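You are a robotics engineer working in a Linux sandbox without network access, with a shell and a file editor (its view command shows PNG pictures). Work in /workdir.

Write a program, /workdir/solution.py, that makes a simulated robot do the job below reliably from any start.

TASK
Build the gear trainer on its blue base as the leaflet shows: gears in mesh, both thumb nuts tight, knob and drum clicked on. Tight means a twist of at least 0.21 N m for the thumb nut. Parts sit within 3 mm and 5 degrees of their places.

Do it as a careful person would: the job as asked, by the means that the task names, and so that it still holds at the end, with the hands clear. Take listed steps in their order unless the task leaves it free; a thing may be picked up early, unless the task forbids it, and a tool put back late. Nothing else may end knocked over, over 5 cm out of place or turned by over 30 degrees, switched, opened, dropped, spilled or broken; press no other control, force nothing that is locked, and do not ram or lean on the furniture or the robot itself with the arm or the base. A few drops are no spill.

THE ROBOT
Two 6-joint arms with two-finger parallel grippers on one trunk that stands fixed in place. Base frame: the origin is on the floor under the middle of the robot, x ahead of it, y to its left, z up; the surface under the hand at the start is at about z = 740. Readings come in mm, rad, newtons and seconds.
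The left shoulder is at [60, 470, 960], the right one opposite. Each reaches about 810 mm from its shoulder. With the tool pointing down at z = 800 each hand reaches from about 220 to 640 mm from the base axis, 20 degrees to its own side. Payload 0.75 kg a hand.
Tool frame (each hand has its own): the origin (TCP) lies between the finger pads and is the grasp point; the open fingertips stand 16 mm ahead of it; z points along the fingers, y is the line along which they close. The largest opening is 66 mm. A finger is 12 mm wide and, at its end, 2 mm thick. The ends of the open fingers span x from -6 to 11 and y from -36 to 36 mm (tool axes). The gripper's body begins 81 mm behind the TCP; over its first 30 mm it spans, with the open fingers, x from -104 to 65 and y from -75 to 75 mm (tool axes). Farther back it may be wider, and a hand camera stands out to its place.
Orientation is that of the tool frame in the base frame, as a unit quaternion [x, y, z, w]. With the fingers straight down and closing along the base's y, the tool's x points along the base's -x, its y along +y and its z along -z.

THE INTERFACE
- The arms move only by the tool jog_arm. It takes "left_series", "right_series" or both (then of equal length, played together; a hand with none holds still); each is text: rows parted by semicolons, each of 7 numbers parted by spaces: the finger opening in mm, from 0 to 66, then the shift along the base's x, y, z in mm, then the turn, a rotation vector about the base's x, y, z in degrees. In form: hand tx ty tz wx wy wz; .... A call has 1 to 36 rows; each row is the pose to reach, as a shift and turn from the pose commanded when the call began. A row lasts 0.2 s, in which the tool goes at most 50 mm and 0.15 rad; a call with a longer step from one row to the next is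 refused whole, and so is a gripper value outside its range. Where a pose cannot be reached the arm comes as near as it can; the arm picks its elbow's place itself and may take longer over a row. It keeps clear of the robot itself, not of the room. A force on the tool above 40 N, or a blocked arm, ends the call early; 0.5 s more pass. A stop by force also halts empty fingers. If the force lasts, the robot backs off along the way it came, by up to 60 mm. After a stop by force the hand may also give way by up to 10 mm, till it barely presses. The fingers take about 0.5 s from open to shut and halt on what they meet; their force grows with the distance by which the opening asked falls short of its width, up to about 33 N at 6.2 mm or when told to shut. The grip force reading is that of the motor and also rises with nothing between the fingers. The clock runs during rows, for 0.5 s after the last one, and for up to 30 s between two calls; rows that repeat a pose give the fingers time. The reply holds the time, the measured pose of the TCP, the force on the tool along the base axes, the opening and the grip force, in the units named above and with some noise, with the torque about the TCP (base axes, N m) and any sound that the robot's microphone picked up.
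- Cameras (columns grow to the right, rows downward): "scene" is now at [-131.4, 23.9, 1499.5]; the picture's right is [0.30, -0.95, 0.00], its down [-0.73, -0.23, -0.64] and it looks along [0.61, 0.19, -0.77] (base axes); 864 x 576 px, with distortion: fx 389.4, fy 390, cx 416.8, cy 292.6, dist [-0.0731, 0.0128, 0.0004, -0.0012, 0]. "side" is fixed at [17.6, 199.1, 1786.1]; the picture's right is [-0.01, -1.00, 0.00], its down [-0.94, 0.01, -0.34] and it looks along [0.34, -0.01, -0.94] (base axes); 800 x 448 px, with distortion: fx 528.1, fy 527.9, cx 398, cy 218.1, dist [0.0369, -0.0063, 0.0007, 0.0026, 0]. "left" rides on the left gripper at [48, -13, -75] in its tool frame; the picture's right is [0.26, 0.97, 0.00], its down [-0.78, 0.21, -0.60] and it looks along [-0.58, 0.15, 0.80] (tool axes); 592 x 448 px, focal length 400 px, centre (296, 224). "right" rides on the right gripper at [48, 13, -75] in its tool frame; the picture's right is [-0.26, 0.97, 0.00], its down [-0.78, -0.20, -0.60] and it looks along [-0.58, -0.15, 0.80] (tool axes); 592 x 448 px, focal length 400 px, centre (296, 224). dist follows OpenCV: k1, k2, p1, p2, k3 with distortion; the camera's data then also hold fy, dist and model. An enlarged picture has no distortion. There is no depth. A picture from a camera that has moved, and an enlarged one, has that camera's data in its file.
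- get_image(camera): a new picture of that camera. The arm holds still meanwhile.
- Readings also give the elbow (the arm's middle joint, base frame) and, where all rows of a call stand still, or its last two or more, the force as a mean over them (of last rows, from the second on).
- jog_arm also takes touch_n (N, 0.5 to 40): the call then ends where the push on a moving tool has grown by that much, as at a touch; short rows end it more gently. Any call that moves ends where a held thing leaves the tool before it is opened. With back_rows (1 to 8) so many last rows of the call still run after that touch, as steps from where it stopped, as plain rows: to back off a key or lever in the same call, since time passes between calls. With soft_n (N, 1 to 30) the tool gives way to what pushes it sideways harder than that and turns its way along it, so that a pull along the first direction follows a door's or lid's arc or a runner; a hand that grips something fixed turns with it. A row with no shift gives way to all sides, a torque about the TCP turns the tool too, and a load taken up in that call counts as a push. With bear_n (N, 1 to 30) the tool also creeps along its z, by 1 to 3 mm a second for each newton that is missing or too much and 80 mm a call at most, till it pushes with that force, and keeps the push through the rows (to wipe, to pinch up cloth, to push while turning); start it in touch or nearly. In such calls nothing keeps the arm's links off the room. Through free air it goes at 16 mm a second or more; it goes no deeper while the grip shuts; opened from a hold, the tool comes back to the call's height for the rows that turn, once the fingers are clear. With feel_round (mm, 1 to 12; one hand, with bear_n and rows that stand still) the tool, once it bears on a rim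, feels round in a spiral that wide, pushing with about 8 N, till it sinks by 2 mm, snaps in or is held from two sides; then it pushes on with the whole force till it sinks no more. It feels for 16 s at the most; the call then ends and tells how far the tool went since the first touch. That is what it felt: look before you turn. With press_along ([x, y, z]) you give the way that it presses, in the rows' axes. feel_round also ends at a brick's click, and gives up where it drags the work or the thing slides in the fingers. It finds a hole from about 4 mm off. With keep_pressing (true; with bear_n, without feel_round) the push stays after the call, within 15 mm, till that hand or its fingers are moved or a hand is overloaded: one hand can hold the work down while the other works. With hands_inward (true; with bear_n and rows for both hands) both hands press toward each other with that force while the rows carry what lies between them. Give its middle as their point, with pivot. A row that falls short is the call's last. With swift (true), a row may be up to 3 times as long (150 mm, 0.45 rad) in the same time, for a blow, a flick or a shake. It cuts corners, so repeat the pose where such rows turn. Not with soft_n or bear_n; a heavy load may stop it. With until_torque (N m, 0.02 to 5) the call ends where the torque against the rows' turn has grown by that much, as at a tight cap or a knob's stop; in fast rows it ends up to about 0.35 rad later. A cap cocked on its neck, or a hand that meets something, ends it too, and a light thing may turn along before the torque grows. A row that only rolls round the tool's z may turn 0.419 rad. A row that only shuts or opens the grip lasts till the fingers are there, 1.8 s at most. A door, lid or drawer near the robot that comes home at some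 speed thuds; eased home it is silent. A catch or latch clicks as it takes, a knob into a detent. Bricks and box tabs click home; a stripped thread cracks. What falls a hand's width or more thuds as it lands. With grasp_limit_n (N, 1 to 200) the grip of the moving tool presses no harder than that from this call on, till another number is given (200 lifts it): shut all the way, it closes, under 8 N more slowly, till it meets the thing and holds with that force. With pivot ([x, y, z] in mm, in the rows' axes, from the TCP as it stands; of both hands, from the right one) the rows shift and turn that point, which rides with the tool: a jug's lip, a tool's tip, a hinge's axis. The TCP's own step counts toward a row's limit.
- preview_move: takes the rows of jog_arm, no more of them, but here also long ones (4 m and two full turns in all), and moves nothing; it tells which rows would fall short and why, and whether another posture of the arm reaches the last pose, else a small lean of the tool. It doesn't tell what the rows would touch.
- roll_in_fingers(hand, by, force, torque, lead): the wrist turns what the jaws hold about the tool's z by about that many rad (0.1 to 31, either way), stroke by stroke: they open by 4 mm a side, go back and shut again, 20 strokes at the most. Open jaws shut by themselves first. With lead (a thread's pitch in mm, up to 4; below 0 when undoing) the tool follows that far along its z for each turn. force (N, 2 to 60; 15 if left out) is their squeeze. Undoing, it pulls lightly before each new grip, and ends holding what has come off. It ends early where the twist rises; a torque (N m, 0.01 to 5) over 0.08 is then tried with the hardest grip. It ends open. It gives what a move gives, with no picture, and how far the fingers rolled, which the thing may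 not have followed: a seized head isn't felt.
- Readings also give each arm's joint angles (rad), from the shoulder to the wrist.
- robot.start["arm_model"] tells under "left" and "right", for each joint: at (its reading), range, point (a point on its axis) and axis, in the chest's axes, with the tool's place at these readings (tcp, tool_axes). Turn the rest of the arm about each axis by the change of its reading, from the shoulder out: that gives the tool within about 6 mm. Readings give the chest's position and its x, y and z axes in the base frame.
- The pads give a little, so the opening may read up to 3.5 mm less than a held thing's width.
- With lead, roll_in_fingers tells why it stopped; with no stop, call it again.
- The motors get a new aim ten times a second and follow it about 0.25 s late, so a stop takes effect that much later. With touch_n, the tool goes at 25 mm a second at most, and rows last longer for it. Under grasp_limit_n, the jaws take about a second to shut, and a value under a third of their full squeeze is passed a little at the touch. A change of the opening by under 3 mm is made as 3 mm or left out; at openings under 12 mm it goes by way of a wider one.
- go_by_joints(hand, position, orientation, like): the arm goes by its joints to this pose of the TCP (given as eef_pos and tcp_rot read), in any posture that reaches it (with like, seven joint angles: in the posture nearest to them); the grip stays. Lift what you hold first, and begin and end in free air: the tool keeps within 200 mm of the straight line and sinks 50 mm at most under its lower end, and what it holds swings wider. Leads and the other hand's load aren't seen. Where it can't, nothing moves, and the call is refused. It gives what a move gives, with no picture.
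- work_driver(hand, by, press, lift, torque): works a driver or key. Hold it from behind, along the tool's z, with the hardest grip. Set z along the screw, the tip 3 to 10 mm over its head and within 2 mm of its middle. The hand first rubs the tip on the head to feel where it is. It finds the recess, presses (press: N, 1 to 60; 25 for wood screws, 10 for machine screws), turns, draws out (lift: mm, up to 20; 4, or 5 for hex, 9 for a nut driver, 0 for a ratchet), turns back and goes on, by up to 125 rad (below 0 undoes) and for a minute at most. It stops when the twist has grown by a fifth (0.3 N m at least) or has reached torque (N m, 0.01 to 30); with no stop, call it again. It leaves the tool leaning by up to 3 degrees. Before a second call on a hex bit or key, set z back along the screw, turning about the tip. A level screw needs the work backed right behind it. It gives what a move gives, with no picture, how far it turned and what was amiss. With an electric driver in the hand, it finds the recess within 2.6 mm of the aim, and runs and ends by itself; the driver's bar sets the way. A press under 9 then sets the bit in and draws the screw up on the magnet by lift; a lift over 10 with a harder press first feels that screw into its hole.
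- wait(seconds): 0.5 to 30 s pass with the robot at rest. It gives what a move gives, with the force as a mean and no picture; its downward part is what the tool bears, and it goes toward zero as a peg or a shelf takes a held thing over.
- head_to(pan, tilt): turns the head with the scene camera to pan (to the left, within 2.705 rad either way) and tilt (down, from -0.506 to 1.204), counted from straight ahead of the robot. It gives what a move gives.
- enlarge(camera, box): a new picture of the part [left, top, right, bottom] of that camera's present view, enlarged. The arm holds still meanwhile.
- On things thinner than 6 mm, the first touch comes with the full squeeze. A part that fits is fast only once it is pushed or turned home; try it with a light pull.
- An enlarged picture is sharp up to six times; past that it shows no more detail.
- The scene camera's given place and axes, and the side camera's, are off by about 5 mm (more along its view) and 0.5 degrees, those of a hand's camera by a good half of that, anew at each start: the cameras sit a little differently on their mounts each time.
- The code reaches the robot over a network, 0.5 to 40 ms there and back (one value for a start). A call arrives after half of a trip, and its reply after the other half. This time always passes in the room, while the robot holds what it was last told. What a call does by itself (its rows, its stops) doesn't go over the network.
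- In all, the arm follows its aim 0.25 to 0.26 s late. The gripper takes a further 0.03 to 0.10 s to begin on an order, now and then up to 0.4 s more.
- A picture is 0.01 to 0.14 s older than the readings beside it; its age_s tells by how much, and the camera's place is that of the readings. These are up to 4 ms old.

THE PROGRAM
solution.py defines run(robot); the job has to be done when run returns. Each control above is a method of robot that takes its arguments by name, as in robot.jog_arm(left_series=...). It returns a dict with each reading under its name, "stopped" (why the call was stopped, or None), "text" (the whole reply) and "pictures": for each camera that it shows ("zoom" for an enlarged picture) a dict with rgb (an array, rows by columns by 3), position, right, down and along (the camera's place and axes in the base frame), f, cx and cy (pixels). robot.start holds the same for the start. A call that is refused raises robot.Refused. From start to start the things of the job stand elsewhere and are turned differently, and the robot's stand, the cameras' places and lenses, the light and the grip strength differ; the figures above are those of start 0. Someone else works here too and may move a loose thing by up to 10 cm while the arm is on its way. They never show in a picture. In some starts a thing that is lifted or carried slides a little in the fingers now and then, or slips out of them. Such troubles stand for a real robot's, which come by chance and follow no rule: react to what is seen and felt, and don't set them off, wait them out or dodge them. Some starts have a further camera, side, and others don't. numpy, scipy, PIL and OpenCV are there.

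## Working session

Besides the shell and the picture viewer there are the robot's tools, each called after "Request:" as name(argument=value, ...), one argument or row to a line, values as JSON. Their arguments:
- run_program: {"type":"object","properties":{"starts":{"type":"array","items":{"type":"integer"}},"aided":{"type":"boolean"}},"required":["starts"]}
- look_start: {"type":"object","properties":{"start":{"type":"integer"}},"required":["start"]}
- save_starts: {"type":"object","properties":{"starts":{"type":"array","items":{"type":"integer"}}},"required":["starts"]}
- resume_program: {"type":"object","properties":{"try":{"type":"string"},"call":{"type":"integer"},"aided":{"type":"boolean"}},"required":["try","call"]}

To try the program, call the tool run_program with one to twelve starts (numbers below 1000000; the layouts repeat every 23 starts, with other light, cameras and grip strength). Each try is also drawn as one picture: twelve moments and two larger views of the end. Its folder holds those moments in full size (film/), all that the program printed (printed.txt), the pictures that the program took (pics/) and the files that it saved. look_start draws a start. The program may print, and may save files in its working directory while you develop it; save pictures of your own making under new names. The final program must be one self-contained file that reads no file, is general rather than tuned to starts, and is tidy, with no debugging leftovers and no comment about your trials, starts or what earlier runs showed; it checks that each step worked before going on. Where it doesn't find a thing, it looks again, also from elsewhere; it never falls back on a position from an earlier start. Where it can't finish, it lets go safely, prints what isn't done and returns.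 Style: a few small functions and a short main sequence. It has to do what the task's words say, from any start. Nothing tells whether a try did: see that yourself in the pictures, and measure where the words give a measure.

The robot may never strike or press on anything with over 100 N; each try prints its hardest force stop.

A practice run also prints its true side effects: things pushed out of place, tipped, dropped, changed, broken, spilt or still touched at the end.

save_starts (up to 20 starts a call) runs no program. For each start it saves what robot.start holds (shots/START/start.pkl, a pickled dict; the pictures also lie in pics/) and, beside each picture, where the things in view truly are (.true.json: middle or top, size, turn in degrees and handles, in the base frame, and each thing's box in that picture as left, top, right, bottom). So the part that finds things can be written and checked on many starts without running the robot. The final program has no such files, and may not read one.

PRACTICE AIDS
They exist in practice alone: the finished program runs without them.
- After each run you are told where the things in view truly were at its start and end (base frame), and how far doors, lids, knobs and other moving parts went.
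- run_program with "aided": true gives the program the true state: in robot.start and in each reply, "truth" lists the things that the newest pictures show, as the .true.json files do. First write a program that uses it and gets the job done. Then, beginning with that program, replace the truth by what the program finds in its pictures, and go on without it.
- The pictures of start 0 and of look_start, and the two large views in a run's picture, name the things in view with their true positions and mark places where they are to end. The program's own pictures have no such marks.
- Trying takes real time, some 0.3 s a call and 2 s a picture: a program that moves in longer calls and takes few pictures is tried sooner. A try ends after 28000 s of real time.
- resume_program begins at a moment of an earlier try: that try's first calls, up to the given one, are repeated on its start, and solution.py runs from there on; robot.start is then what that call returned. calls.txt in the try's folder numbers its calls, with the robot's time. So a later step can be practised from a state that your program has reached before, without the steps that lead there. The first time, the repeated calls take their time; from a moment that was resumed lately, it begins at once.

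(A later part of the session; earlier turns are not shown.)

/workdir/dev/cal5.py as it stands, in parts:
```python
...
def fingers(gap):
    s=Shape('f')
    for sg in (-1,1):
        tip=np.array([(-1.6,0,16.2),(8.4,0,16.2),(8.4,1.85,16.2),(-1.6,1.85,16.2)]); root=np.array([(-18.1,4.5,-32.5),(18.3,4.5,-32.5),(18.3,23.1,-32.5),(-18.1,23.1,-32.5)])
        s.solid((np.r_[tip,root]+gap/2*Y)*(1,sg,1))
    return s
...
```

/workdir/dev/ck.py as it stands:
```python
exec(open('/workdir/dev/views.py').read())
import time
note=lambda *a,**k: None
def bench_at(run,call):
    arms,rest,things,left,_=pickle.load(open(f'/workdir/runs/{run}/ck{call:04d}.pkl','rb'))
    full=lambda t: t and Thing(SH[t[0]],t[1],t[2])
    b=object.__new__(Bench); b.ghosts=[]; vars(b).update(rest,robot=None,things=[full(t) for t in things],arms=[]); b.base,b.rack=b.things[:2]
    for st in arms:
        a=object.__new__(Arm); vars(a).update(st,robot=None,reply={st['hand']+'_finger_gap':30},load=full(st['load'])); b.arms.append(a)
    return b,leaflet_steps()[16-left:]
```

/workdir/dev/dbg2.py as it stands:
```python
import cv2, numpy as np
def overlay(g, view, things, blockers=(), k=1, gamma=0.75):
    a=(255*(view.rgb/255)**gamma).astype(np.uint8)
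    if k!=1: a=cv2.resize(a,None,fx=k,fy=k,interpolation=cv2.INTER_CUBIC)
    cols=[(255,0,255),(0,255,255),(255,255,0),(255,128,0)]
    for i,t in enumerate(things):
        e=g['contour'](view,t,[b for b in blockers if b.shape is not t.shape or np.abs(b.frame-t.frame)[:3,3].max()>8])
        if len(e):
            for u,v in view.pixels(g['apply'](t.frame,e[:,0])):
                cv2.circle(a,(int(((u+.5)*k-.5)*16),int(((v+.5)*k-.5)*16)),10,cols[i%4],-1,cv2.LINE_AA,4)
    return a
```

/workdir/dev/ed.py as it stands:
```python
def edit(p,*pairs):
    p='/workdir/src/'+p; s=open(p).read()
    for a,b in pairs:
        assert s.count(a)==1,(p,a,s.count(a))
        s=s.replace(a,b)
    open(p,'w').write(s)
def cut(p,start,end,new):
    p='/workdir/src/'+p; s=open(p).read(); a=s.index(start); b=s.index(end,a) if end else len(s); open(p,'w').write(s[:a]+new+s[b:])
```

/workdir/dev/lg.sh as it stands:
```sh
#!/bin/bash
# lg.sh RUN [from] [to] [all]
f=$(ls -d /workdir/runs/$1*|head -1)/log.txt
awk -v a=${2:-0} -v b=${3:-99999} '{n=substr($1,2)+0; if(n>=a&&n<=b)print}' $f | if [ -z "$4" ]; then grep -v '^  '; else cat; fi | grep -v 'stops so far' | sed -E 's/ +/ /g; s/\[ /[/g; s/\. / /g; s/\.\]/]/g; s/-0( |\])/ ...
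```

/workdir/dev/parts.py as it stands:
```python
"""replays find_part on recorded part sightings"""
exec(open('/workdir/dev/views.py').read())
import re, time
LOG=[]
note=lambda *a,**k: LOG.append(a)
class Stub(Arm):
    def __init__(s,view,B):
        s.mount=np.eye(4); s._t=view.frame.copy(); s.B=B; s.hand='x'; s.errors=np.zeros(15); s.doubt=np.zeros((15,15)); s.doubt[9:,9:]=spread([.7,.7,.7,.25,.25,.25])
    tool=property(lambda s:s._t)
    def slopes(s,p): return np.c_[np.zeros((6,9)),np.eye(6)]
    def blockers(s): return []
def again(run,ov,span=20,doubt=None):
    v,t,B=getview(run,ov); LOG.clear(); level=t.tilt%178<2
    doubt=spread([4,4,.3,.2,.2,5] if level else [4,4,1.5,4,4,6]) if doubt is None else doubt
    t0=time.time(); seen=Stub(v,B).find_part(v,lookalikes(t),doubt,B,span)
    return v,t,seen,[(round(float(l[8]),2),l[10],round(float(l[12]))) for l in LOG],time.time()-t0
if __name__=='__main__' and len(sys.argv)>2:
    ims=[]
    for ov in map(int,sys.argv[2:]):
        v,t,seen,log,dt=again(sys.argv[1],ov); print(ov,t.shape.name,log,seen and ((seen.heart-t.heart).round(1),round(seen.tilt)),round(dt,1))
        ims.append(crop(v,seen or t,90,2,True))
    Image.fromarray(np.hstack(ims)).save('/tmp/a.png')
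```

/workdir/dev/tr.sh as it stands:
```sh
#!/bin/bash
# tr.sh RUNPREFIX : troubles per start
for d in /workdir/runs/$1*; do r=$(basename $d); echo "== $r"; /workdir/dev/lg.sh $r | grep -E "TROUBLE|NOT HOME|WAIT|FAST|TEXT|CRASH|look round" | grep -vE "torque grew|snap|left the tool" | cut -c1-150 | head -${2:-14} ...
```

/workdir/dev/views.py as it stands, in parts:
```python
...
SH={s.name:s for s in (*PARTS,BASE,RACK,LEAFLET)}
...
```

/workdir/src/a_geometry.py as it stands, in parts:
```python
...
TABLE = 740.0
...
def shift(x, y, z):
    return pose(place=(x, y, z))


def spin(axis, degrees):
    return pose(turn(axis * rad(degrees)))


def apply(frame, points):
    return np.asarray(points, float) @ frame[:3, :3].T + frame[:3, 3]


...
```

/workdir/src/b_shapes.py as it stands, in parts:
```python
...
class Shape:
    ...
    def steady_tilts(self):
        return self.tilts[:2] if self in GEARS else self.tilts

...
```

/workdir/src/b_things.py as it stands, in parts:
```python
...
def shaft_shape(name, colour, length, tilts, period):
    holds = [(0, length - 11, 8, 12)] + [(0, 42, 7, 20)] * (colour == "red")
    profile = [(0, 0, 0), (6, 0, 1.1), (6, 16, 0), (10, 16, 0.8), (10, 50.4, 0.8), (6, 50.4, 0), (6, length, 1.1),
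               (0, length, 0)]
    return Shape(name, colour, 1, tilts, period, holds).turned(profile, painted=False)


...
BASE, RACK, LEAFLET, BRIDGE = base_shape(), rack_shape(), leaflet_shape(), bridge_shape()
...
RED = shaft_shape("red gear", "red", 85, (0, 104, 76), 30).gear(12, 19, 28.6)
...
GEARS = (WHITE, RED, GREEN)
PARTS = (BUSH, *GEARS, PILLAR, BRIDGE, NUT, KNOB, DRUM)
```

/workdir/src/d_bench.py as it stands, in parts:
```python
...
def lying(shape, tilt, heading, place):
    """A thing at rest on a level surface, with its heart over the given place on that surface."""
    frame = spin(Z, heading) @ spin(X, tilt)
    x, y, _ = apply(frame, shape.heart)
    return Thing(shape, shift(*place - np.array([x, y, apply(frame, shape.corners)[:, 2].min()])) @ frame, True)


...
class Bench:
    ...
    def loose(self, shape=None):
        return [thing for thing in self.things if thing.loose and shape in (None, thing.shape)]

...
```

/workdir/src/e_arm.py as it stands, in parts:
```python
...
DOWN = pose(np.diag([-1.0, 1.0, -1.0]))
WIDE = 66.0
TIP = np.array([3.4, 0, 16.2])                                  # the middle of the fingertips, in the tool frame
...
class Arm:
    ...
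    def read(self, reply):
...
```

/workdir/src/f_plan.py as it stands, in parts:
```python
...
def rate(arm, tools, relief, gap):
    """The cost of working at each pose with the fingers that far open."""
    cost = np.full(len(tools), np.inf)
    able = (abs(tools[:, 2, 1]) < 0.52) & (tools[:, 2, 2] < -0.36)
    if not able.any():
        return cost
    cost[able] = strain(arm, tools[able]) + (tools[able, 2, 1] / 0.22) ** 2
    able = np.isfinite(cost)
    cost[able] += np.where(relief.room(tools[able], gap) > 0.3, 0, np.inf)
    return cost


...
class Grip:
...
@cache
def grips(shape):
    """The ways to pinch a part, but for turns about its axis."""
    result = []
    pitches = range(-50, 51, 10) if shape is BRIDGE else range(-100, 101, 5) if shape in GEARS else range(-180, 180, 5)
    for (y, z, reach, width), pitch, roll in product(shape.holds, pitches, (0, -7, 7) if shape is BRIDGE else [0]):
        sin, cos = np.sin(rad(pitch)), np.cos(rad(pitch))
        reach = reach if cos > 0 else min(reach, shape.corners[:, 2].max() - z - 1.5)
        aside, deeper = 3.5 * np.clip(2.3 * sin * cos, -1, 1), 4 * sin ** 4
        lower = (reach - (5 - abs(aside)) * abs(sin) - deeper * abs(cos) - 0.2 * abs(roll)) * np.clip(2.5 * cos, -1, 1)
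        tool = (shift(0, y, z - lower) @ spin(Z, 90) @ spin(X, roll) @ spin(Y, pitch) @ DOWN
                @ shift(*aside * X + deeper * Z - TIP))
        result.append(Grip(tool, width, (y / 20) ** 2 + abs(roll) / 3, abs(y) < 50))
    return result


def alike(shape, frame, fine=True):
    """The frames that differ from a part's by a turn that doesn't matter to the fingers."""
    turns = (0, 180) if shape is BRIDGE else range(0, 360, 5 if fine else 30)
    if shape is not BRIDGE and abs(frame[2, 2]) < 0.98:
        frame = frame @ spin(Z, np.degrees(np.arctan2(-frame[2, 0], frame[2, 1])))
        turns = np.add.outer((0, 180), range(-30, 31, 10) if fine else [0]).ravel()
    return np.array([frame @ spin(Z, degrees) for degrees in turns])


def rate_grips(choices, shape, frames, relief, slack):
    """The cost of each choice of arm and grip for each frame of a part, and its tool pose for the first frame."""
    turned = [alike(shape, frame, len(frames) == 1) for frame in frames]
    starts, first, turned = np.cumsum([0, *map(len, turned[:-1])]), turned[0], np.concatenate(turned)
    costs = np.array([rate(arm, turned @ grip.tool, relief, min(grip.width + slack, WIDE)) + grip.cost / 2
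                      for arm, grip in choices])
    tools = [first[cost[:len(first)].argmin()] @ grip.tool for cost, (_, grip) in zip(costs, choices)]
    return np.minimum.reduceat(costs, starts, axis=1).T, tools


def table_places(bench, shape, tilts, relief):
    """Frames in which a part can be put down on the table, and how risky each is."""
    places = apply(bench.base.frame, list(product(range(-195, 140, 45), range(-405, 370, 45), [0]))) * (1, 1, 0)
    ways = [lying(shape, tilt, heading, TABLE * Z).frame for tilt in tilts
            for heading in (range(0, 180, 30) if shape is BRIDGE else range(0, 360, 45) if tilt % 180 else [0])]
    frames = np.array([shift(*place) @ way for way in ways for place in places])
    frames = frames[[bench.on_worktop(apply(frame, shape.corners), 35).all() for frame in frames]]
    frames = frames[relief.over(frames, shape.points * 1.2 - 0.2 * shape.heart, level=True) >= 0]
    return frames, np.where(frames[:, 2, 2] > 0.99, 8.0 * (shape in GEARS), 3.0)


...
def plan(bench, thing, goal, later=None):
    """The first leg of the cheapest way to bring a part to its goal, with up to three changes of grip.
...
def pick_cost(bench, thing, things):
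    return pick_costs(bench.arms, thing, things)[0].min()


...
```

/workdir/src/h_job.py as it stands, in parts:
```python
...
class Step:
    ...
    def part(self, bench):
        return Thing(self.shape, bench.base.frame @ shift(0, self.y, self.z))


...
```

```bash
cd /workdir; bash dev/tr.sh 034_start161 40; bash dev/lg.sh 034_start161 | tail -60 | cut -c1-190
```

```text
== 034_start161
c82 t184 TROUBLE the bush isn't where it was
c129 t288 TEXT CHAOS drop red gear from [284 456.3 843 ] tilt 0.47
c131 t291 TROUBLE the red gear slipped out of the fingers
c144 t325 TROUBLE the red gear isn't where it was
c157 t360 TROUBLE the red gear isn't where it was
c170 t394 TROUBLE the red gear isn't where it was
c183 t429 TROUBLE the red gear isn't where it was
c196 t463 TROUBLE the red gear isn't where it was
c209 t496 TROUBLE the red gear isn't where it was
c222 t530 TROUBLE the red gear isn't where it was
c235 t563 TROUBLE the red gear isn't where it was
c248 t597 TROUBLE the red gear isn't where it was
c261 t632 TROUBLE the red gear isn't where it was
c170 t394 sight left red gear span 20 rough 0.48 score 0.48 n 72 tilt 104.62 off [2.2 2.1 0 -0.4 -0.2 -1.2] [ov075 n170]
c170 t394 sight left red gear span 37.85 rough 0.63 score 0.48 n 71 tilt 104.31 off [2.4 2.2 -0.9 -0.7 -0.4 -1.4] [ov076 n170]
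c170 t394 TROUBLE the red gear isn't where it was
c170 t394 CHECKPOINT 4 cpu 139.31
c172 t399 sight left base span 2.59 rough 0.50 score 0.86 n 320 tilt 0.03 off [0.2 0.2 0.1 0 0 0 ] [ov077 n172]
c172 t399 sight left red gear span 12.77 rough 0.05 score 0.08 n 173 tilt 0.64 off [-0.3 -0.1 -4.9 0.3 -0.5 -2.4] [ov078 n172]
c172 t399 sight left red gear span 37.76 rough 0.11 score 0.33 n 133 tilt 22.77 off [-3.8 -0.5 -11 -14.3 -17.8 -0.9] [ov079 n172]
c180 t411 LEG red gear 48.00 [339.5 408.1 759.7] tilt 104.94 left 22.30 [277.4 -81.8 766.4] lean 4.94 slack 18
c183 t429 sight left red gear span 20 rough 0.50 score 0.45 n 71 tilt 104.64 off [2.2 1.9 0 -0.3 -0.2 -1 ] [ov080 n183]
c183 t429 sight left red gear span 37.85 rough 0.62 score 0.45 n 71 tilt 104.47 off [2.4 2.1 -0.5 -0.5 -0.2 -1.3] [ov081 n183]
c183 t429 TROUBLE the red gear isn't where it was
c183 t429 CHECKPOINT 4 cpu 158.77
c185 t435 sight left base span 2.58 rough 0.50 score 0.85 n 326 tilt 0.07 off [0.2 -0.1 0.1 -0.1 0 0.1] [ov082 n185]
c185 t435 sight left red gear span 12.77 rough 0.04 score 0.11 n 171 tilt 1.09 off [-0.3 0 -7.7 0.5 -1 0.3] [ov083 n185]
c185 t435 sight left red gear span 37.76 rough 0.12 score 0.34 n 135 tilt 25.03 off [-3.3 0.1 -12.4 -14.2 -20.6 -2.6] [ov084 n185]
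c193 t446 LEG red gear 48.00 [339.4 408.1 759.9] tilt 105.36 left 22.30 [277.4 -81.8 766.4] lean 5.36 slack 18
c196 t463 sight left red gear span 20 rough 0.51 score 0.47 n 70 tilt 104.11 off [2.3 2 0.1 -0.9 -0.8 -1.5] [ov085 n196]
c196 t463 sight left red gear span 37.85 rough 0.63 score 0.42 n 12 tilt 121.09 off [-19.1 15.8 5.7 11.3 11.2 5.2] [ov086 n196]
c196 t463 TROUBLE the red gear isn't where it was
c196 t463 CHECKPOINT 4 cpu 176.55
c198 t468 sight left base span 2.57 rough 0.51 score 0.86 n 328 tilt 0.06 off [0.3 -0.2 0.1 0 0 0 ] [ov087 n198]
c198 t468 sight left red gear span 12.77 rough 0.05 score 0.08 n 174 tilt 0.95 off [-0.2 -0.1 -4 0.6 -0.8 -0.4] [ov088 n198]
c198 t468 sight left red gear span 37.76 rough 0.11 score 0.31 n 131 tilt 20.85 off [-4.2 0 -11 -13.4 -16 1.3] [ov089 n198]
c206 t480 LEG red gear 48.00 [339.4 408.1 759.8] tilt 105.20 left 22.30 [277.4 -81.8 766.4] lean 5.20 slack 18
c209 t496 sight left red gear span 20 rough 0.48 score 0.47 n 71 tilt 104.77 off [2.1 2.2 0 -0.4 -0.2 -1.3] [ov090 n209]
c209 t496 sight left red gear span 37.85 rough 0.61 score 0.39 n 71 tilt 105.22 off [-0.1 -1 -0.3 0.5 -0.4 2.5] [ov091 n209]
c209 t496 TROUBLE the red gear isn't where it was
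c209 t496 CHECKPOINT 4 cpu 194.05
c211 t501 sight left base span 2.56 rough 0.52 score 0.87 n 323 tilt 0.05 off [0.2 -0.1 0.1 0 0 0 ] [ov092 n211]
c211 t501 sight left red gear span 12.77 rough 0.05 score 0.08 n 171 tilt 0.92 off [-0.3 -0.1 -4.9 0.6 -0.7 -2.4] [ov093 n211]
c211 t501 sight left red gear span 37.76 rough 0.11 score 0.33 n 132 tilt 22.11 off [-4 -0.2 -11.2 -13.5 -17.5 -2.3] [ov094 n211]
c219 t513 LEG red gear 48.00 [339.5 408.1 759.7] tilt 105.26 left 22.30 [277.4 -81.8 766.4] lean 5.26 slack 18
c222 t530 sight left red gear span 20 rough 0.50 score 0.44 n 67 tilt 104.71 off [2.3 1.9 0 -0.5 -0.3 -1.3] [ov095 n222]
c222 t530 sight left red gear span 37.85 rough 0.60 score 0.46 n 67 tilt 103.62 off [2.5 2.2 0.7 -1.4 -0.9 -1.7] [ov096 n222]
c222 t530 TROUBLE the red gear isn't where it was
c222 t530 CHECKPOINT 4 cpu 211.92
c224 t535 sight left base span 2.55 rough 0.51 score 0.86 n 322 tilt 0.05 off [0 -0.2 0.1 0 0 0 ] [ov097 n224]
c224 t535 sight left red gear span 12.77 rough 0.04 score 0.11 n 177 tilt 1.02 off [-0.3 -0.1 -3.7 0.7 -0.7 -3.8] [ov098 n224]
c224 t535 sight left red gear span 37.76 rough 0.12 score 0.33 n 136 tilt 25.76 off [-2.7 0.6 -12.7 -13.7 -21.8 -0.8] [ov099 n224]
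c232 t546 LEG red gear 48.00 [339.4 408 759.9] tilt 105.29 left 22.30 [277.4 -81.8 766.4] lean 5.29 slack 18
c235 t563 sight left red gear span 20 rough 0.49 score 0.46 n 68 tilt 104.33 off [2.2 2.2 0.1 -0.7 -0.6 -1.4] [ov100 n235]
c235 t563 sight left red gear span 37.85 rough 0.61 score 0.48 n 69 tilt 104.03 off [2.5 2.4 0 -1.2 -0.6 -1.8] [ov101 n235]
c235 t563 TROUBLE the red gear isn't where it was
c235 t563 CHECKPOINT 4 cpu 229.52
c237 t568 sight left base span 2.54 rough 0.52 score 0.86 n 327 tilt 0.03 off [0.2 -0.1 0 0 0 0 ] [ov102 n237]
c237 t568 sight left red gear span 12.76 rough 0.05 score 0.10 n 174 tilt 0.75 off [-0.2 -0.1 -4.6 0.5 -0.6 0.4] [ov103 n237]
c237 t568 sight left red gear span 37.76 rough 0.10 score 0.33 n 134 tilt 24.88 off [-3.2 -0.1 -8.6 -15.3 -19.6 2 ] [ov104 n237]
c245 t579 LEG red gear 48.00 [339.5 408.1 759.7] tilt 104.94 left 22.30 [277.4 -81.8 766.4] lean 4.94 slack 18
c248 t597 sight left red gear span 20 rough 0.49 score 0.47 n 65 tilt 104.66 off [2.2 2.3 0 -0.3 -0.1 -1.3] [ov105 n248]
c248 t597 sight left red gear span 37.85 rough 0.62 score 0.46 n 66 tilt 102.07 off [2.3 2.4 2.3 -2.2 -1.9 -1.6] [ov106 n248]
c248 t597 TROUBLE the red gear isn't where it was
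c248 t597 CHECKPOINT 4 cpu 248.21
c250 t602 sight left base span 2.55 rough 0.51 score 0.86 n 320 tilt 0.01 off [0.1 0.1 0.1 0 0 0 ] [ov107 n250]
c250 t602 sight left red gear span 12.77 rough 0.03 score 0.09 n 173 tilt 0.90 off [-0.3 0 -8.3 0.5 -0.8 -1.8] [ov108 n250]
c250 t602 sight left red gear span 37.76 rough 0.11 score 0.33 n 135 tilt 27.19 off [-2.4 1.7 -11 -12.3 -24.3 -1.7] [ov109 n250]
c258 t614 LEG red gear 48.00 [339.5 408.1 759.7] tilt 105.24 left 22.30 [277.4 -81.8 766.4] lean 5.24 slack 18
c261 t632 sight left red gear span 20 rough 0.46 score 0.40 n 72 tilt 104.58 off [1 0.9 0.1 -0.3 -0.6 1.3] [ov110 n261]
c261 t632 sight left red gear span 37.85 rough 0.60 score 0.46 n 14 tilt 120.80 off [-19.5 16.2 5.9 11.3 11 5.3] [ov111 n261]
c261 t632 TROUBLE the red gear isn't where it was
c264 t640 END real 1292.90 cpu 267.76
```

```bash
cd /workdir; cat dev/hooks.py dev/views.py dev/ov.py; cat /tmp/show.py
```

```text
# appended to practice builds only
import sys, time, pickle, traceback, os
sys.path.insert(0, '/workdir/dev')
from dbg2 import overlay
np.set_printoptions(linewidth=400, suppress=True, precision=1)
_S = dict(n=0, t=0.0, pic=0, t0=time.time(), c0=time.process_time())
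def note(*words, level=1, picture=None):
    tail = ''
    if picture is not None:
        _S['pic'] += 1
        view, things, blockers = picture
        cv2.imwrite(f"ov{_S['pic']:03d}.jpg", overlay(globals(), view, things, blockers)[..., ::-1], [1, 88]); tail = f" [ov{_S['pic']:03d} n{_S['n']}]"
        with open('views.pkl', 'ab') as f: pickle.dump((_S['pic'], _S['n'], view.frame, view.f, view.centre, [(t.shape.name, t.frame) for t in things], [(t.shape.name, t.frame) for t in blockers]), f)
    with open('log.txt', 'a') as f:
        f.write(f"{'  ' * (level - 1)}c{_S['n']} t{_S['t']:.0f} " + ' '.join(f'{w:.2f}' if isinstance(w, (float, np.floating)) or getattr(w, 'shape', 1) == () else str(w) for w in words) + tail + '\n')
def record(*row):
    with open('moves.pkl', 'ab') as f: pickle.dump(row, f)
_SHAPES = {s.name: s for s in (*PARTS, BASE, RACK, LEAFLET)}
def _flat(t): return t and (t.shape.name, t.frame, t.loose)
def _full(t): return t and Thing(_SHAPES[t[0]], t[1], t[2])
def checkpoint(bench, todo):
    arms = [{**{k: v for k, v in vars(a).items() if k not in ('robot', 'reply')}, 'load': _flat(a.load)} for a in bench.arms]
    rest = {k: v for k, v in vars(bench).items() if k not in ('robot', 'arms', 'things', 'base', 'rack', 'ghosts', 'done')}
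    pickle.dump((arms, rest, [_flat(t) for t in bench.things], len(todo), _S['t']), open(f"ck{_S['n']:04d}.pkl", 'wb'))
    note('CHECKPOINT', 16 - len(todo), 'cpu', time.process_time() - _S['c0'])
def restore(robot, path):
    arms, rest, things, left, _ = pickle.load(open(path, 'rb'))
    bench = object.__new__(Bench); bench.ghosts = []; vars(bench).update(rest, robot=robot, things=[_full(t) for t in things], arms=[])
    bench.base, bench.rack = bench.things[:2]
    for state in arms:
        arm = object.__new__(Arm); arm.snaps = []; vars(arm).update(state, robot=robot, reply=robot.start, load=_full(state['load'])); bench.arms.append(arm)
    steps = leaflet_steps(); bench.done = steps[:16 - left]
    for step in bench.done: step.fitted = nearest(bench.fixed()[3:], step.part(bench).heart)
    return bench, steps[16 - left:]
_USUAL = ('left_', 'right_', 'chest', 'head', 'time', 'left joints', 'right joints', 'stops so far')
class Counting:
    def __init__(self, robot):
        self._robot, self.start, self.Refused = robot, robot.start, robot.Refused
    def __getattr__(self, name):
        def call(**kw):
            r = getattr(self._robot, name)(**kw)
            _S['n'] += 1; _S['t'] = r.get('time', _S['t'])
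            for line in r.get('text', '').splitlines() if name not in ('get_image', 'enlarge') else ():
                if line.strip() and not line.startswith(_USUAL): note('TEXT', line[:300])
            return r
        return call
_run = run
def run(robot):
    try: _run(Counting(robot))
    except Exception: note('CRASH', traceback.format_exc()); print('CRASH')
    note('END real', time.time() - _S['t0'], 'cpu', time.process_time() - _S['c0'])

def resume(path, steps=16):
    def go(robot):
        bench, todo = restore(robot, path)
        try: build(bench, todo[:steps] if steps < 0 else todo)
        except Failed as e: print('GAVE UP', e)
        park(bench)
        bench.zoom(bench.base.heart, (70, 150, 110))
    return go
if 'RESUME' in globals(): _run = resume(RESUME)
import sys,glob,json; sys.path.insert(0,'/workdir/dev')
from load import *; load(globals())
from PIL import Image
from dbg2 import overlay; from mont import mont
np.set_printoptions(precision=2,suppress=True,linewidth=200)
SH={s.name:s for s in (*PARTS,BASE,RACK,LEAFLET)}
def recs(p):
    f=open(p,'rb')
    while True:
        try: yield pickle.load(f)
        except EOFError: return
def getview(run,ov):
    """view, thing, blockers of an overlay"""
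    r=[r for r in recs(f'/workdir/runs/{run}/views.pkl') if r[0]==ov][0]
    calls=[int(l.split()[0]) for l in open(f'/workdir/runs/{run}/calls.txt') if l.split()[-1] in('get_image','enlarge')]
    pngs=sorted((p for p in glob.glob(f'/workdir/runs/{run}/pics/*.png') if '/000_' not in p),key=lambda p:int(p.split('/')[-1].split('_')[0]))
    png=pngs[calls.index(r[1])]
    v=View(dict(rgb=np.array(Image.open(png).convert('RGB')),f=r[3],cx=r[4][0],cy=r[4][1]),r[2])
    import re
    gap=66
    for l in open(f'/workdir/runs/{run}/log.txt'):
        m=re.match(r'\s*c(\d+) .*gap (\S+)',l)
        if m and int(m[1])<=r[1]: gap=float(m[2])
    mk=lambda n,f: Thing(fingers_shape(gap) if n=='fingers' else SH[n],f)
    return v,mk(*r[5][0]),[mk(*b) for b in r[6]]
def crop(v,t,half=60,k=4,over=None):
    u,w=v.pixels(t.heart).astype(int); a=overlay(globals(),v,[t] if over else [],[],k)
    a=np.pad(a,((half*k,)*2,(half*k,)*2,(0,0))); return a[w*k:(w+2*half)*k,u*k:(u+2*half)*k]
import sys,cv2; sys.path.insert(0,'/workdir/dev'); from mont import mont
# ov.py RUN n n n ... -> /tmp/a.png
import glob
d=glob.glob(f'/workdir/runs/{sys.argv[1]}*')[0]; ns=sys.argv[2:]
mont([cv2.imread(f'{d}/ov{int(n):03d}.jpg')[...,::-1] for n in ns],'/tmp/a.png',min(3,len(ns)) if len(ns)!=4 else 2,1.0 if len(ns)<=4 else 0.8,ns)
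import sys; L=[a.split(':') for a in sys.argv[1:]]; sys.argv=sys.argv[:1]
exec(open('/workdir/dev/parts.py').read())
a,b=[],[]
for run,ov in L:
    v,t,seen,log,dt=again(run,int(ov)); a.append(crop(v,t,60,2,False)); b.append(crop(v,seen or t,60,2,True)); print(run,ov,log)
Image.fromarray(np.vstack([np.hstack(a),np.hstack(b)])).save('/tmp/a.png')
```

```bash
cd /workdir; python dev/ov.py 034_start161 75 76 80 100; ls runs/034_start161/film; ls runs/034_start161/*.txt
```

```text
00_0s.png
01_28s.png
02_53s.png
03_95s.png
04_118s.png
05_159s.png
06_208s.png
07_260s.png
08_324s.png
09_428s.png
10_529s.png
11_640s.png
runs/034_start161/calls.txt
runs/034_start161/log.txt
runs/034_start161/printed.txt
```

View /tmp/a.png

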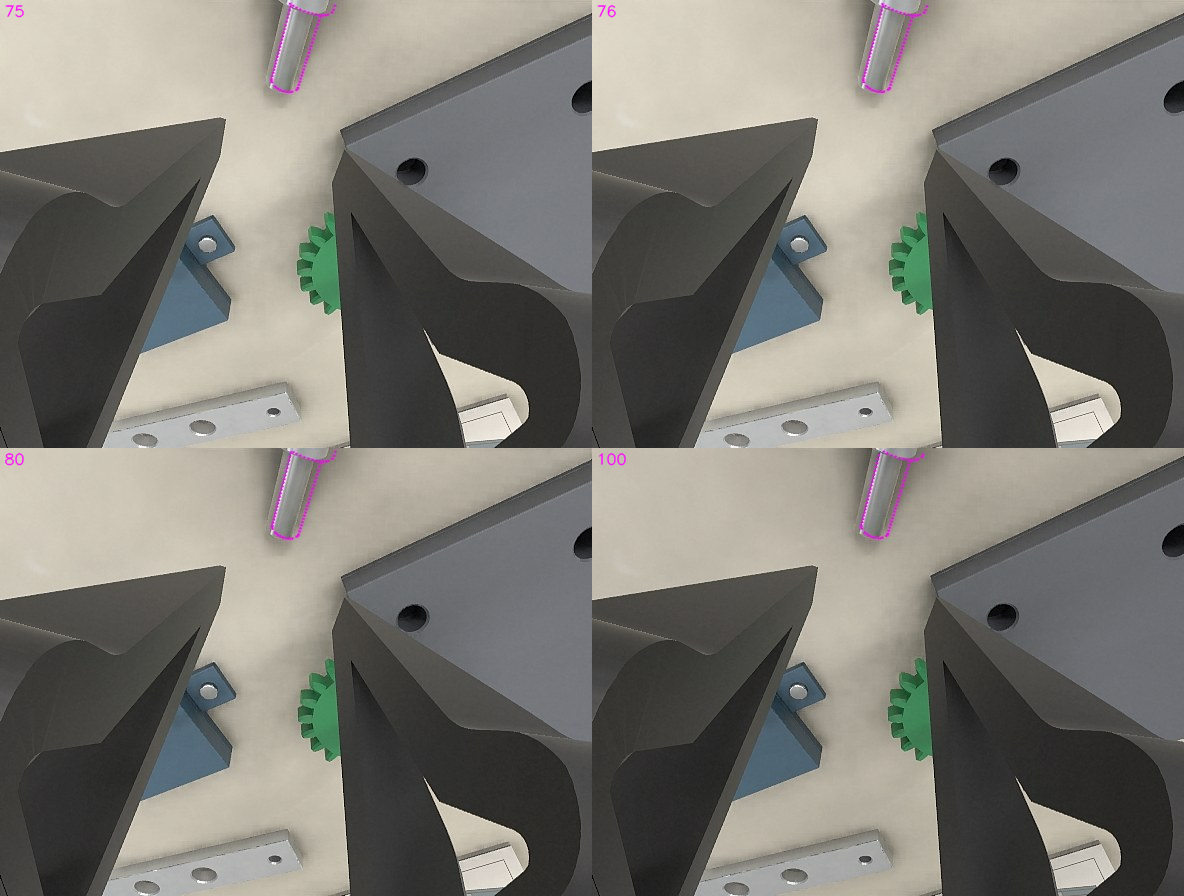

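```bash
cd /workdir; for s in 162 168 170 171; do bash dev/tr.sh 034_start$s 60 | tail -n +2 | grep -v "look round" | tail -14 | head -5; bash dev/lg.sh 034_start$s | grep LEG | tail -1; ls runs/034_start$s/ck* | tail -1; done; cat dev/fallen.py | head -40
```

```text
c187 t375 TEXT CHAOS drop green gear from [580 138.9 869.7] tilt 0.63
c188 t376 TEXT heard: thud
c189 t377 TROUBLE the green gear slipped out of the fingers
c199 t393 TROUBLE no hand can bring the green gear to its place
c199 t393 TROUBLE no hand can bring the green gear to its place
c199 t393 LEG green gear -48.00 [630.9 69.2 771.1] tilt 122.13 left inf last lean 129.04 slack 18
runs/034_start162/ck0199.pkl
c118 t262 TEXT CHAOS drop white gear from [364.7 166.3 846.3] tilt 0.22
c120 t265 TROUBLE the white gear slipped out of the fingers
c165 t350 TEXT CHAOS drop red gear from [562.9 97.3 848.7] tilt 0.51
c167 t352 TROUBLE the red gear slipped out of the fingers
c177 t368 TROUBLE no hand can bring the red gear to its place
c177 t368 LEG red gear 48.00 [596.7 -60.9 760.3] tilt 105.13 left inf last lean 141.08 slack 18
runs/034_start168/ck0177.pkl
c325 t742 TEXT CHAOS drop pillar from [306.1 -105.7 823.4] tilt 90.38
c327 t744 TROUBLE the pillar slipped out of the fingers
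c378 t859 TEXT CHAOS drop pillar from [629.5 -17.2 824.4] tilt 1.08
c380 t861 TROUBLE the pillar slipped out of the fingers
c392 t883 TROUBLE no hand can bring the pillar to its place
c392 t883 LEG pillar -104.00 [664.5 41.3 749.7] tilt 90.74 left inf last lean 89.26 slack 18
runs/034_start170/ck0392.pkl
c65 t169 TROUBLE the bush slipped out of the fingers
c162 t386 TEXT CHAOS drop white gear from [654.2 50.8 865 ] tilt 0.30
c163 t387 TEXT heard: thud
c164 t389 TROUBLE the white gear slipped out of the fingers
c177 t418 TROUBLE no hand can bring the white gear to its place
c177 t418 LEG white gear 0 [714.8 97.2 770.2] tilt 120.70 left inf last lean 130.14 slack 18
runs/034_start171/ck0177.pkl
# how often a part that lies somewhere else / otherwise has no plan
exec(open('/workdir/dev/ck.py').read())
import collections
rng=np.random.default_rng(int(sys.argv[1])); N=int(sys.argv[2]); only=sys.argv[3:]
runs=[d.split('/')[-1] for d in sorted(glob.glob('/workdir/runs/02[14]_*'))]
cks=[]
for r in runs:
    seen=set()
    for p in sorted(glob.glob(f'/workdir/runs/{r}/ck*.pkl')):
        left=pickle.load(open(p,'rb'))[3]
        if left not in seen: seen.add(left); cks.append((r,int(p[-8:-4]),leaflet_steps()[16-left].shape))
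for shape in PARTS:
  if only and shape.name not in only: continue
  for tilt in shape.tilts:
    res=[]; bad=[]
    for k in range(N):
        c=[c for c in cks if c[2] is shape]; r,call,_=c[rng.integers(len(c))]
        b,todo=bench_at(r,call); part=todo[0].part(b)
        if not b.loose(shape): continue
        th=b.loose(shape)[0]; b.things.remove(th); rel=Relief(b.things)
        for _ in range(200):
            a=rng.uniform(0,2*np.pi); p=th.heart if rng.random()<0.7 else part.heart
            p=np.r_[p[:2]+rng.uniform(0,100)*np.array([np.cos(a),np.sin(a)]),TABLE]
            t=lying(shape,tilt,rng.uniform(0,360),p)
            if p[0]>225 and rel.over(t.frame[None],shape.points,False,True)[0]>=0: break
        else: continue
        b.things.append(t); leg=plan(b,t,part.frame); cost=leg.cost
        if not np.isfinite(cost):
            ob=in_the_way(b,t); pc=pick_costs(b.arms,t,b.things)[0].min(); al=pick_costs(b.arms,t,[t])[0].min()
            if ob is None: bad.append(f"{'reach' if al==np.inf else 'fixed' if pc==np.inf else 'onward'}({p[0]:.0f},{p[1]:.0f})")
            else: cost=99
        res.append(cost)
    res=np.array(res); print(f'{shape.name:10} {tilt:3} n{len(res)} median {np.median(res):.0f} neighbours {(res==99).sum()} none {np.isinf(res).sum()}',*bad[:6],flush=True)
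```

```bash
cd /workdir; cat > dev/reach.py <<'EOF'
# share of headings in which a part on a bare table can't be picked
exec(open('/workdir/dev/ck.py').read())
from multiprocessing import Pool
b,_=bench_at('034_start162',199)
for a in b.arms: a.errors[:]=0
xs=range(540,781,40); ys=(0,60,120,200,300)
def one(job):
    name,tilt,x,y=job; shape=SH[name]; hs=range(0,360,20) if tilt%180 or shape is BRIDGE else [0]
    return np.mean([np.isinf(pick_cost(b,t:=lying(shape,tilt,h,np.array([x,y,TABLE])),[t])) for h in hs])
only=sys.argv[1:]
with Pool(8) as P:
  for shape in PARTS:
    if only and shape.name not in only: continue
    for tilt in shape.tilts:
        R=np.array(P.map(one,[(shape.name,tilt,x,y) for y in ys for x in xs])).reshape(len(ys),-1)
        print(f'{shape.name:10}{tilt:4}',' | '.join(''.join('.' if r==0 else '#' if r==1 else str(int(r*10)) for r in row) for row in R),flush=True)
print('x',list(xs),'y',ys)
EOF
nproc; time OMP_NUM_THREADS=1 python dev/reach.py
```

```text
2
bush         0 ...#### | ....### | .....## | ......# | .......
bush       180 ...#### | ....### | .....## | ......# | ......#
bush        66 .15#### | ..36### | ...46## | ....37# | .....49
bush        90 .15#### | ..46### | ...46## | ....57# | .....58
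white gear   0 ....### | .....## | .....## | ......# | .......
white gear  36 ...5### | ..038## | ...138# | ....237 | .....24
white gear 126 234#### | 23569## | 23456## | 123456# | 1223456
red gear     0 ....### | .....## | ......# | ....... | .......
red gear   104 3457### | 25578## | 235778# | .245678 | ..24677
red gear    76 ..457## | ..1679# | ...167# | ....267 | .....27
green gear   0 ....### | .....## | ......# | ....... | .......
green gear  52 ..26### | ..058## | ...158# | ....168 | .....17
green gear 124 2347### | 23568## | 23456## | 123456# | 1223456
pillar       0 ...#### | ....### | .....## | ......# | .......
pillar      90 .27#### | .258### | ..258## | ...258# | ....359
bridge       0 ..115## | ...268# | ..24468 | ...2355 | ....245
thumb nut    0 ...#### | ....### | .....## | ......# | ......#
thumb nut  180 ...#### | ....### | .....## | ......# | ......#
thumb nut   90 .15#### | ..46### | ...46## | ....57# | .....59
knob         0 ...#### | ....### | .....## | ......# | ......#
knob       180 ...#### | ....### | .....## | ......# | ......#
knob        90 ..1#### | ..35### | ...26## | ....35# | .....36
drum         0 ...#### | ....### | .....## | ......# | ......#
drum       180 ...#### | ....### | .....## | ......# | ......#
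drum        90 ..1#### | ..35### | ...36## | ....35# | .....4#
x [540, 580, 620, 660, 700, 740, 780] y (0, 60, 120, 200, 300)
real	6m10.520s
user	11m19.609s
sys	0m28.145s
```

```bash
cd /workdir; grep -h "LEG" runs/0[23]*/log.txt | sed -E 's/ +/ /g' | grep -E "gear" | sed -E 's/.*LEG ([a-z]+) gear.*tilt ([0-9]+).*/\1 \2/' | awk '{b=int(($2+3)/6)*6; c[$1" "b]++} END{for(k in c)print k, c[k]}' | sort -k1,1 -k2,2n | tr '\n' ';'; cat dev/ed.py dev/load.py
```

```text
green 0 67;green 18 5;green 24 1;green 54 40;green 84 1;green 120 11;red 0 65;red 78 10;red 102 25;red 108 21;white 0 68;white 30 1;white 36 50;white 42 5;white 120 20;white 126 1;def edit(p,*pairs):
    p='/workdir/src/'+p; s=open(p).read()
    for a,b in pairs:
        assert s.count(a)==1,(p,a,s.count(a))
        s=s.replace(a,b)
    open(p,'w').write(s)
def cut(p,start,end,new):
    p='/workdir/src/'+p; s=open(p).read(); a=s.index(start); b=s.index(end,a) if end else len(s); open(p,'w').write(s[:a]+new+s[b:])
import glob, sys, pickle
def load(g, upto='z'):
    for f in sorted(glob.glob('/workdir/src/*.py')):
        if f.split('/')[-1][0] <= upto: exec(compile(open(f).read(), f, 'exec'), g)
```

```bash
cd /workdir; grep "LEG red" runs/0[23]*/log.txt | sed -E 's/ +/ /g' | grep -E "tilt (7|8)[0-9]\." | cut -c1-170; grep "LEG green" runs/0[23]*/log.txt | sed -E 's/ +/ /g' | grep -E "tilt 1[12][0-9]\." | cut -c1-170 | head -8
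```

```text
runs/021_start9/log.txt:c126 t247 LEG red gear 48.00 [485.7 210. 760. ] tilt 77.44 left 4.60 last lean 52.44 slack 18
runs/024_start32/log.txt:c136 t273 LEG red gear 48.00 [489.1 211.3 760.3] tilt 78.51 left 5.00 last lean 48.51 slack 18
runs/025_start55/log.txt:c152 t344 LEG red gear 48.00 [484.7 211.4 759.9] tilt 75.96 left 4.47 last lean 50.96 slack 18
runs/028_start78/log.txt:c170 t336 LEG red gear 48.00 [499.3 217.4 760.5] tilt 76.03 left 4.48 last lean 51.03 slack 18
runs/030_start101/log.txt:c142 t296 LEG red gear 48.00 [482.8 202.4 760.1] tilt 78.62 left 5.00 last lean 48.62 slack 18
runs/031_start124/log.txt:c157 t346 LEG red gear 48.00 [498.2 209. 760. ] tilt 77.71 left 4.62 last lean 52.71 slack 18
runs/032_start147/log.txt:c144 t342 LEG red gear 48.00 [496.6 198.6 759.5] tilt 79.63 left 5.82 last lean 44.63 slack 18
runs/034_start170/log.txt:c165 t357 LEG red gear 48.00 [490.5 201.6 759.9] tilt 76.65 left 4.53 last lean 51.65 slack 18
runs/034_start170/log.txt:c179 t392 LEG red gear 48.00 [490.3 201.6 760.1] tilt 76.66 left 4.53 last lean 51.66 slack 18
runs/034_start170/log.txt:c193 t434 LEG red gear 48.00 [490.3 201.5 760.1] tilt 76.92 left 4.55 last lean 51.92 slack 18
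runs/032_start142/log.txt:c161 t385 LEG green gear -48.00 [367.9 225.5 770.9] tilt 122.02 left 18.82 [281. -73.1 744.7] lean 38.23 slack 18
runs/034_start162/log.txt:c199 t393 LEG green gear -48.00 [630.9 69.2 771.1] tilt 122.13 left inf last lean 129.04 slack 18
runs/034_start162/log.txt:c199 t393 LEG green gear -48.00 [630.9 69.2 771.1] tilt 122.13 left inf last lean 129.04 slack 18
runs/034_start162/log.txt:c199 t393 LEG green gear -48.00 [630.9 69.2 771.1] tilt 122.13 left inf last lean 129.04 slack 18
runs/034_start162/log.txt:c199 t393 LEG green gear -48.00 [630.9 69.2 771.1] tilt 122.13 left inf last lean 129.04 slack 18
runs/034_start162/log.txt:c199 t393 LEG green gear -48.00 [630.9 69.2 771.1] tilt 122.13 left inf last lean 129.04 slack 18
runs/034_start162/log.txt:c199 t393 LEG green gear -48.00 [630.9 69.2 771.1] tilt 122.13 left inf last lean 129.04 slack 18
runs/034_start162/log.txt:c199 t393 LEG green gear -48.00 [630.9 69.2 771.1] tilt 122.13 left inf last lean 129.04 slack 18
```

```bash
cd /workdir; cat > /tmp/e1.py <<'EOF'
exec(open('/workdir/dev/ed.py').read())
edit('b_shapes.py',("return self.tilts[:2] if self in GEARS else self.tilts","return self.tilts[:2] if self is RED else self.tilts"))
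edit('b_things.py',("holds = [(0, length - 11, 8, 12)] + [(0, 42, 7, 20)] * (colour == \"red\")","holds = [(0, length - 11, 8, 12), (0, 7, 5, 12)] + [(0, 42, 7, 20)] * (colour == \"red\")"))
cut('f_plan.py','@cache\ndef grips','def rate_grips','''@cache
def grips(shape):
    """The ways to pinch a part, but for turns about its axis."""
    result, length = [], shape.corners[:, 2].max()
    for y, z, full_reach, width in shape.holds:
        foot = shape in GEARS and z < 16
        pitches = (range(-50, 51, 10) if shape is BRIDGE else range(110, 251, 10) if foot
                   else range(-100, 101, 5) if shape in GEARS else range(-180, 180, 5))
        for pitch, roll in product(pitches, (0, -7, 7) if shape is BRIDGE else [0]):
            sin, cos = np.sin(rad(pitch)), np.cos(rad(pitch))
            reach = full_reach if cos > 0 else min(full_reach, length - z - 1.5)
            aside, deeper = 3.5 * np.clip(2.3 * sin * cos, -1, 1), 4 * sin ** 4
            lower = reach - (5 - abs(aside)) * abs(sin) - deeper * abs(cos) - 0.2 * abs(roll)
            tool = (shift(0, y, z - lower * np.clip(2.5 * cos, -1, 1)) @ spin(Z, 90) @ spin(X, roll) @ spin(Y, pitch)
                    @ DOWN @ shift(*aside * X + deeper * Z - TIP))
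            result.append(Grip(tool, width, (y / 20) ** 2 + abs(roll) / 3 + 6 * foot, abs(y) < 50 and not foot))
    if shape is not BRIDGE and length < WIDE - 18:      # end to end
        result += [Grip(shift(0, 0, length / 2) @ spin(X, side) @ shift(*5 * Z - TIP), length, 10, False)
                   for side in (90, -90)]
    return result


def alike(shape, frame, fine=True):
    """The frames that differ from a part's by a turn that doesn't matter to the fingers."""
    turns = (0, 180) if shape is BRIDGE else range(0, 360, 5 if fine else 30)
    if shape is not BRIDGE and abs(frame[2, 2]) < 0.98:
        frame = frame @ spin(Z, np.degrees(np.arctan2(-frame[2, 0], frame[2, 1])))
        turns = np.add.outer((0, 180), range(-50, 51, 10) if fine else [0]).ravel()
    return np.array([frame @ spin(Z, degrees) for degrees in turns])


''')
edit('f_plan.py',("able = (abs(tools[:, 2, 1]) < 0.52) & (tools[:, 2, 2] < -0.36)","able = (abs(tools[:, 2, 1]) < 0.7) & (tools[:, 2, 2] < -0.36)"),
("    return frames, np.where(frames[:, 2, 2] > 0.99, 8.0 * (shape in GEARS), 3.0)",
"    upright, overhanging = frames[:, 2, 2] > 0.99, frames[:, 2, 2] < -0.34\n    return frames, 3.0 * ~upright + 8 * (upright | overhanging) * (shape in GEARS)"))
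EOF
cp -r src old/src_035; python /tmp/e1.py; time OMP_NUM_THREADS=1 python dev/reach.py "white gear" "red gear" "green gear" pillar
cat > /tmp/p4.py <<'EOF'
exec(open('/workdir/dev/ck.py').read())
for run,call in (('034_start162',199),('034_start168',177),('034_start170',392),('034_start171',177)):
    b,todo=bench_at(run,call); part=todo[0].part(b)
    for t in b.loose(part.shape):
        t0=time.time(); leg=plan(b,t,part.frame); g=leg.grip
        print(run,t.shape.name,t.heart,t.frame[:3,2],'cost %.1f'%leg.cost,leg.arm.hand,'tip in part',apply(g.tool,TIP),'tool z',leg.tool[:3,2],'yz %.2f'%leg.tool[2,1],'->',leg.target[:3,3],leg.target[:3,2],'%.1fs'%(time.time()-t0))
EOF
python /tmp/p4.py
```

```text
white gear   0 ....### | .....## | .....## | ......# | .......
white gear  36 ...5### | ...27## | ....27# | .....27 | .....03
white gear 126 ...6### | ....7## | .....8# | .....08 | ......2
red gear     0 ....### | .....## | ......# | ....... | .......
red gear   104 ..17### | ..047## | ...248# | ....158 | .....25
red gear    76 ..257## | ...579# | ....57# | .....57 | .....06
green gear   0 ....### | .....## | ......# | ....... | .......
green gear  52 ..26### | ..048## | ...048# | ....158 | .....17
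green gear 124 ...3### | ....7## | .....8# | .....18 | ......1
pillar       0 ...#### | ....### | .....## | ......# | .......
pillar      90 .26#### | ..16### | ...16## | ....27# | .....29
x [540, 580, 620, 660, 700, 740, 780] y (0, 60, 120, 200, 300)
034_start162 green gear [630.9   69.2  771.12] [ 0.49 -0.69 -0.53] cost 48.9 left tip in part [-0.   -3.14  9.5 ] tool z [ 0.27 -0.38 -0.88] yz 0.00 -> [381.04 103.92 792.51] [-0.83  0.   -0.56] 1.6s
034_start168 red gear [596.73 -60.85 760.26] [-0.91  0.32 -0.26] cost inf left tip in part [ 0.    3.94 74.94] tool z [-0.56 -0.6   0.57] yz 0.74 -> [482.53  60.99 750.  ] [-0. -0.  1.] 0.4s
034_start170 pillar [664.54  41.29 749.73] [-0.51 -0.86 -0.01] cost inf left tip in part [ 0.  0. 41.] tool z [-0.51 -0.86 -0.01] yz 0.77 -> [495.49 -96.3  758.  ] [-0. -0.  1.] 0.3s
034_start171 white gear [714.77  97.25 770.25] [ 0.64  0.57 -0.51] cost inf left tip in part [ 0.    3.94 61.94] tool z [-0.15  0.88  0.46] yz 0.66 -> [ 453.54 -234.77  750.  ] [ 0. -0.  1.] 0.3s
real	3m13.820s
user	5m57.559s
sys	0m15.168s
```

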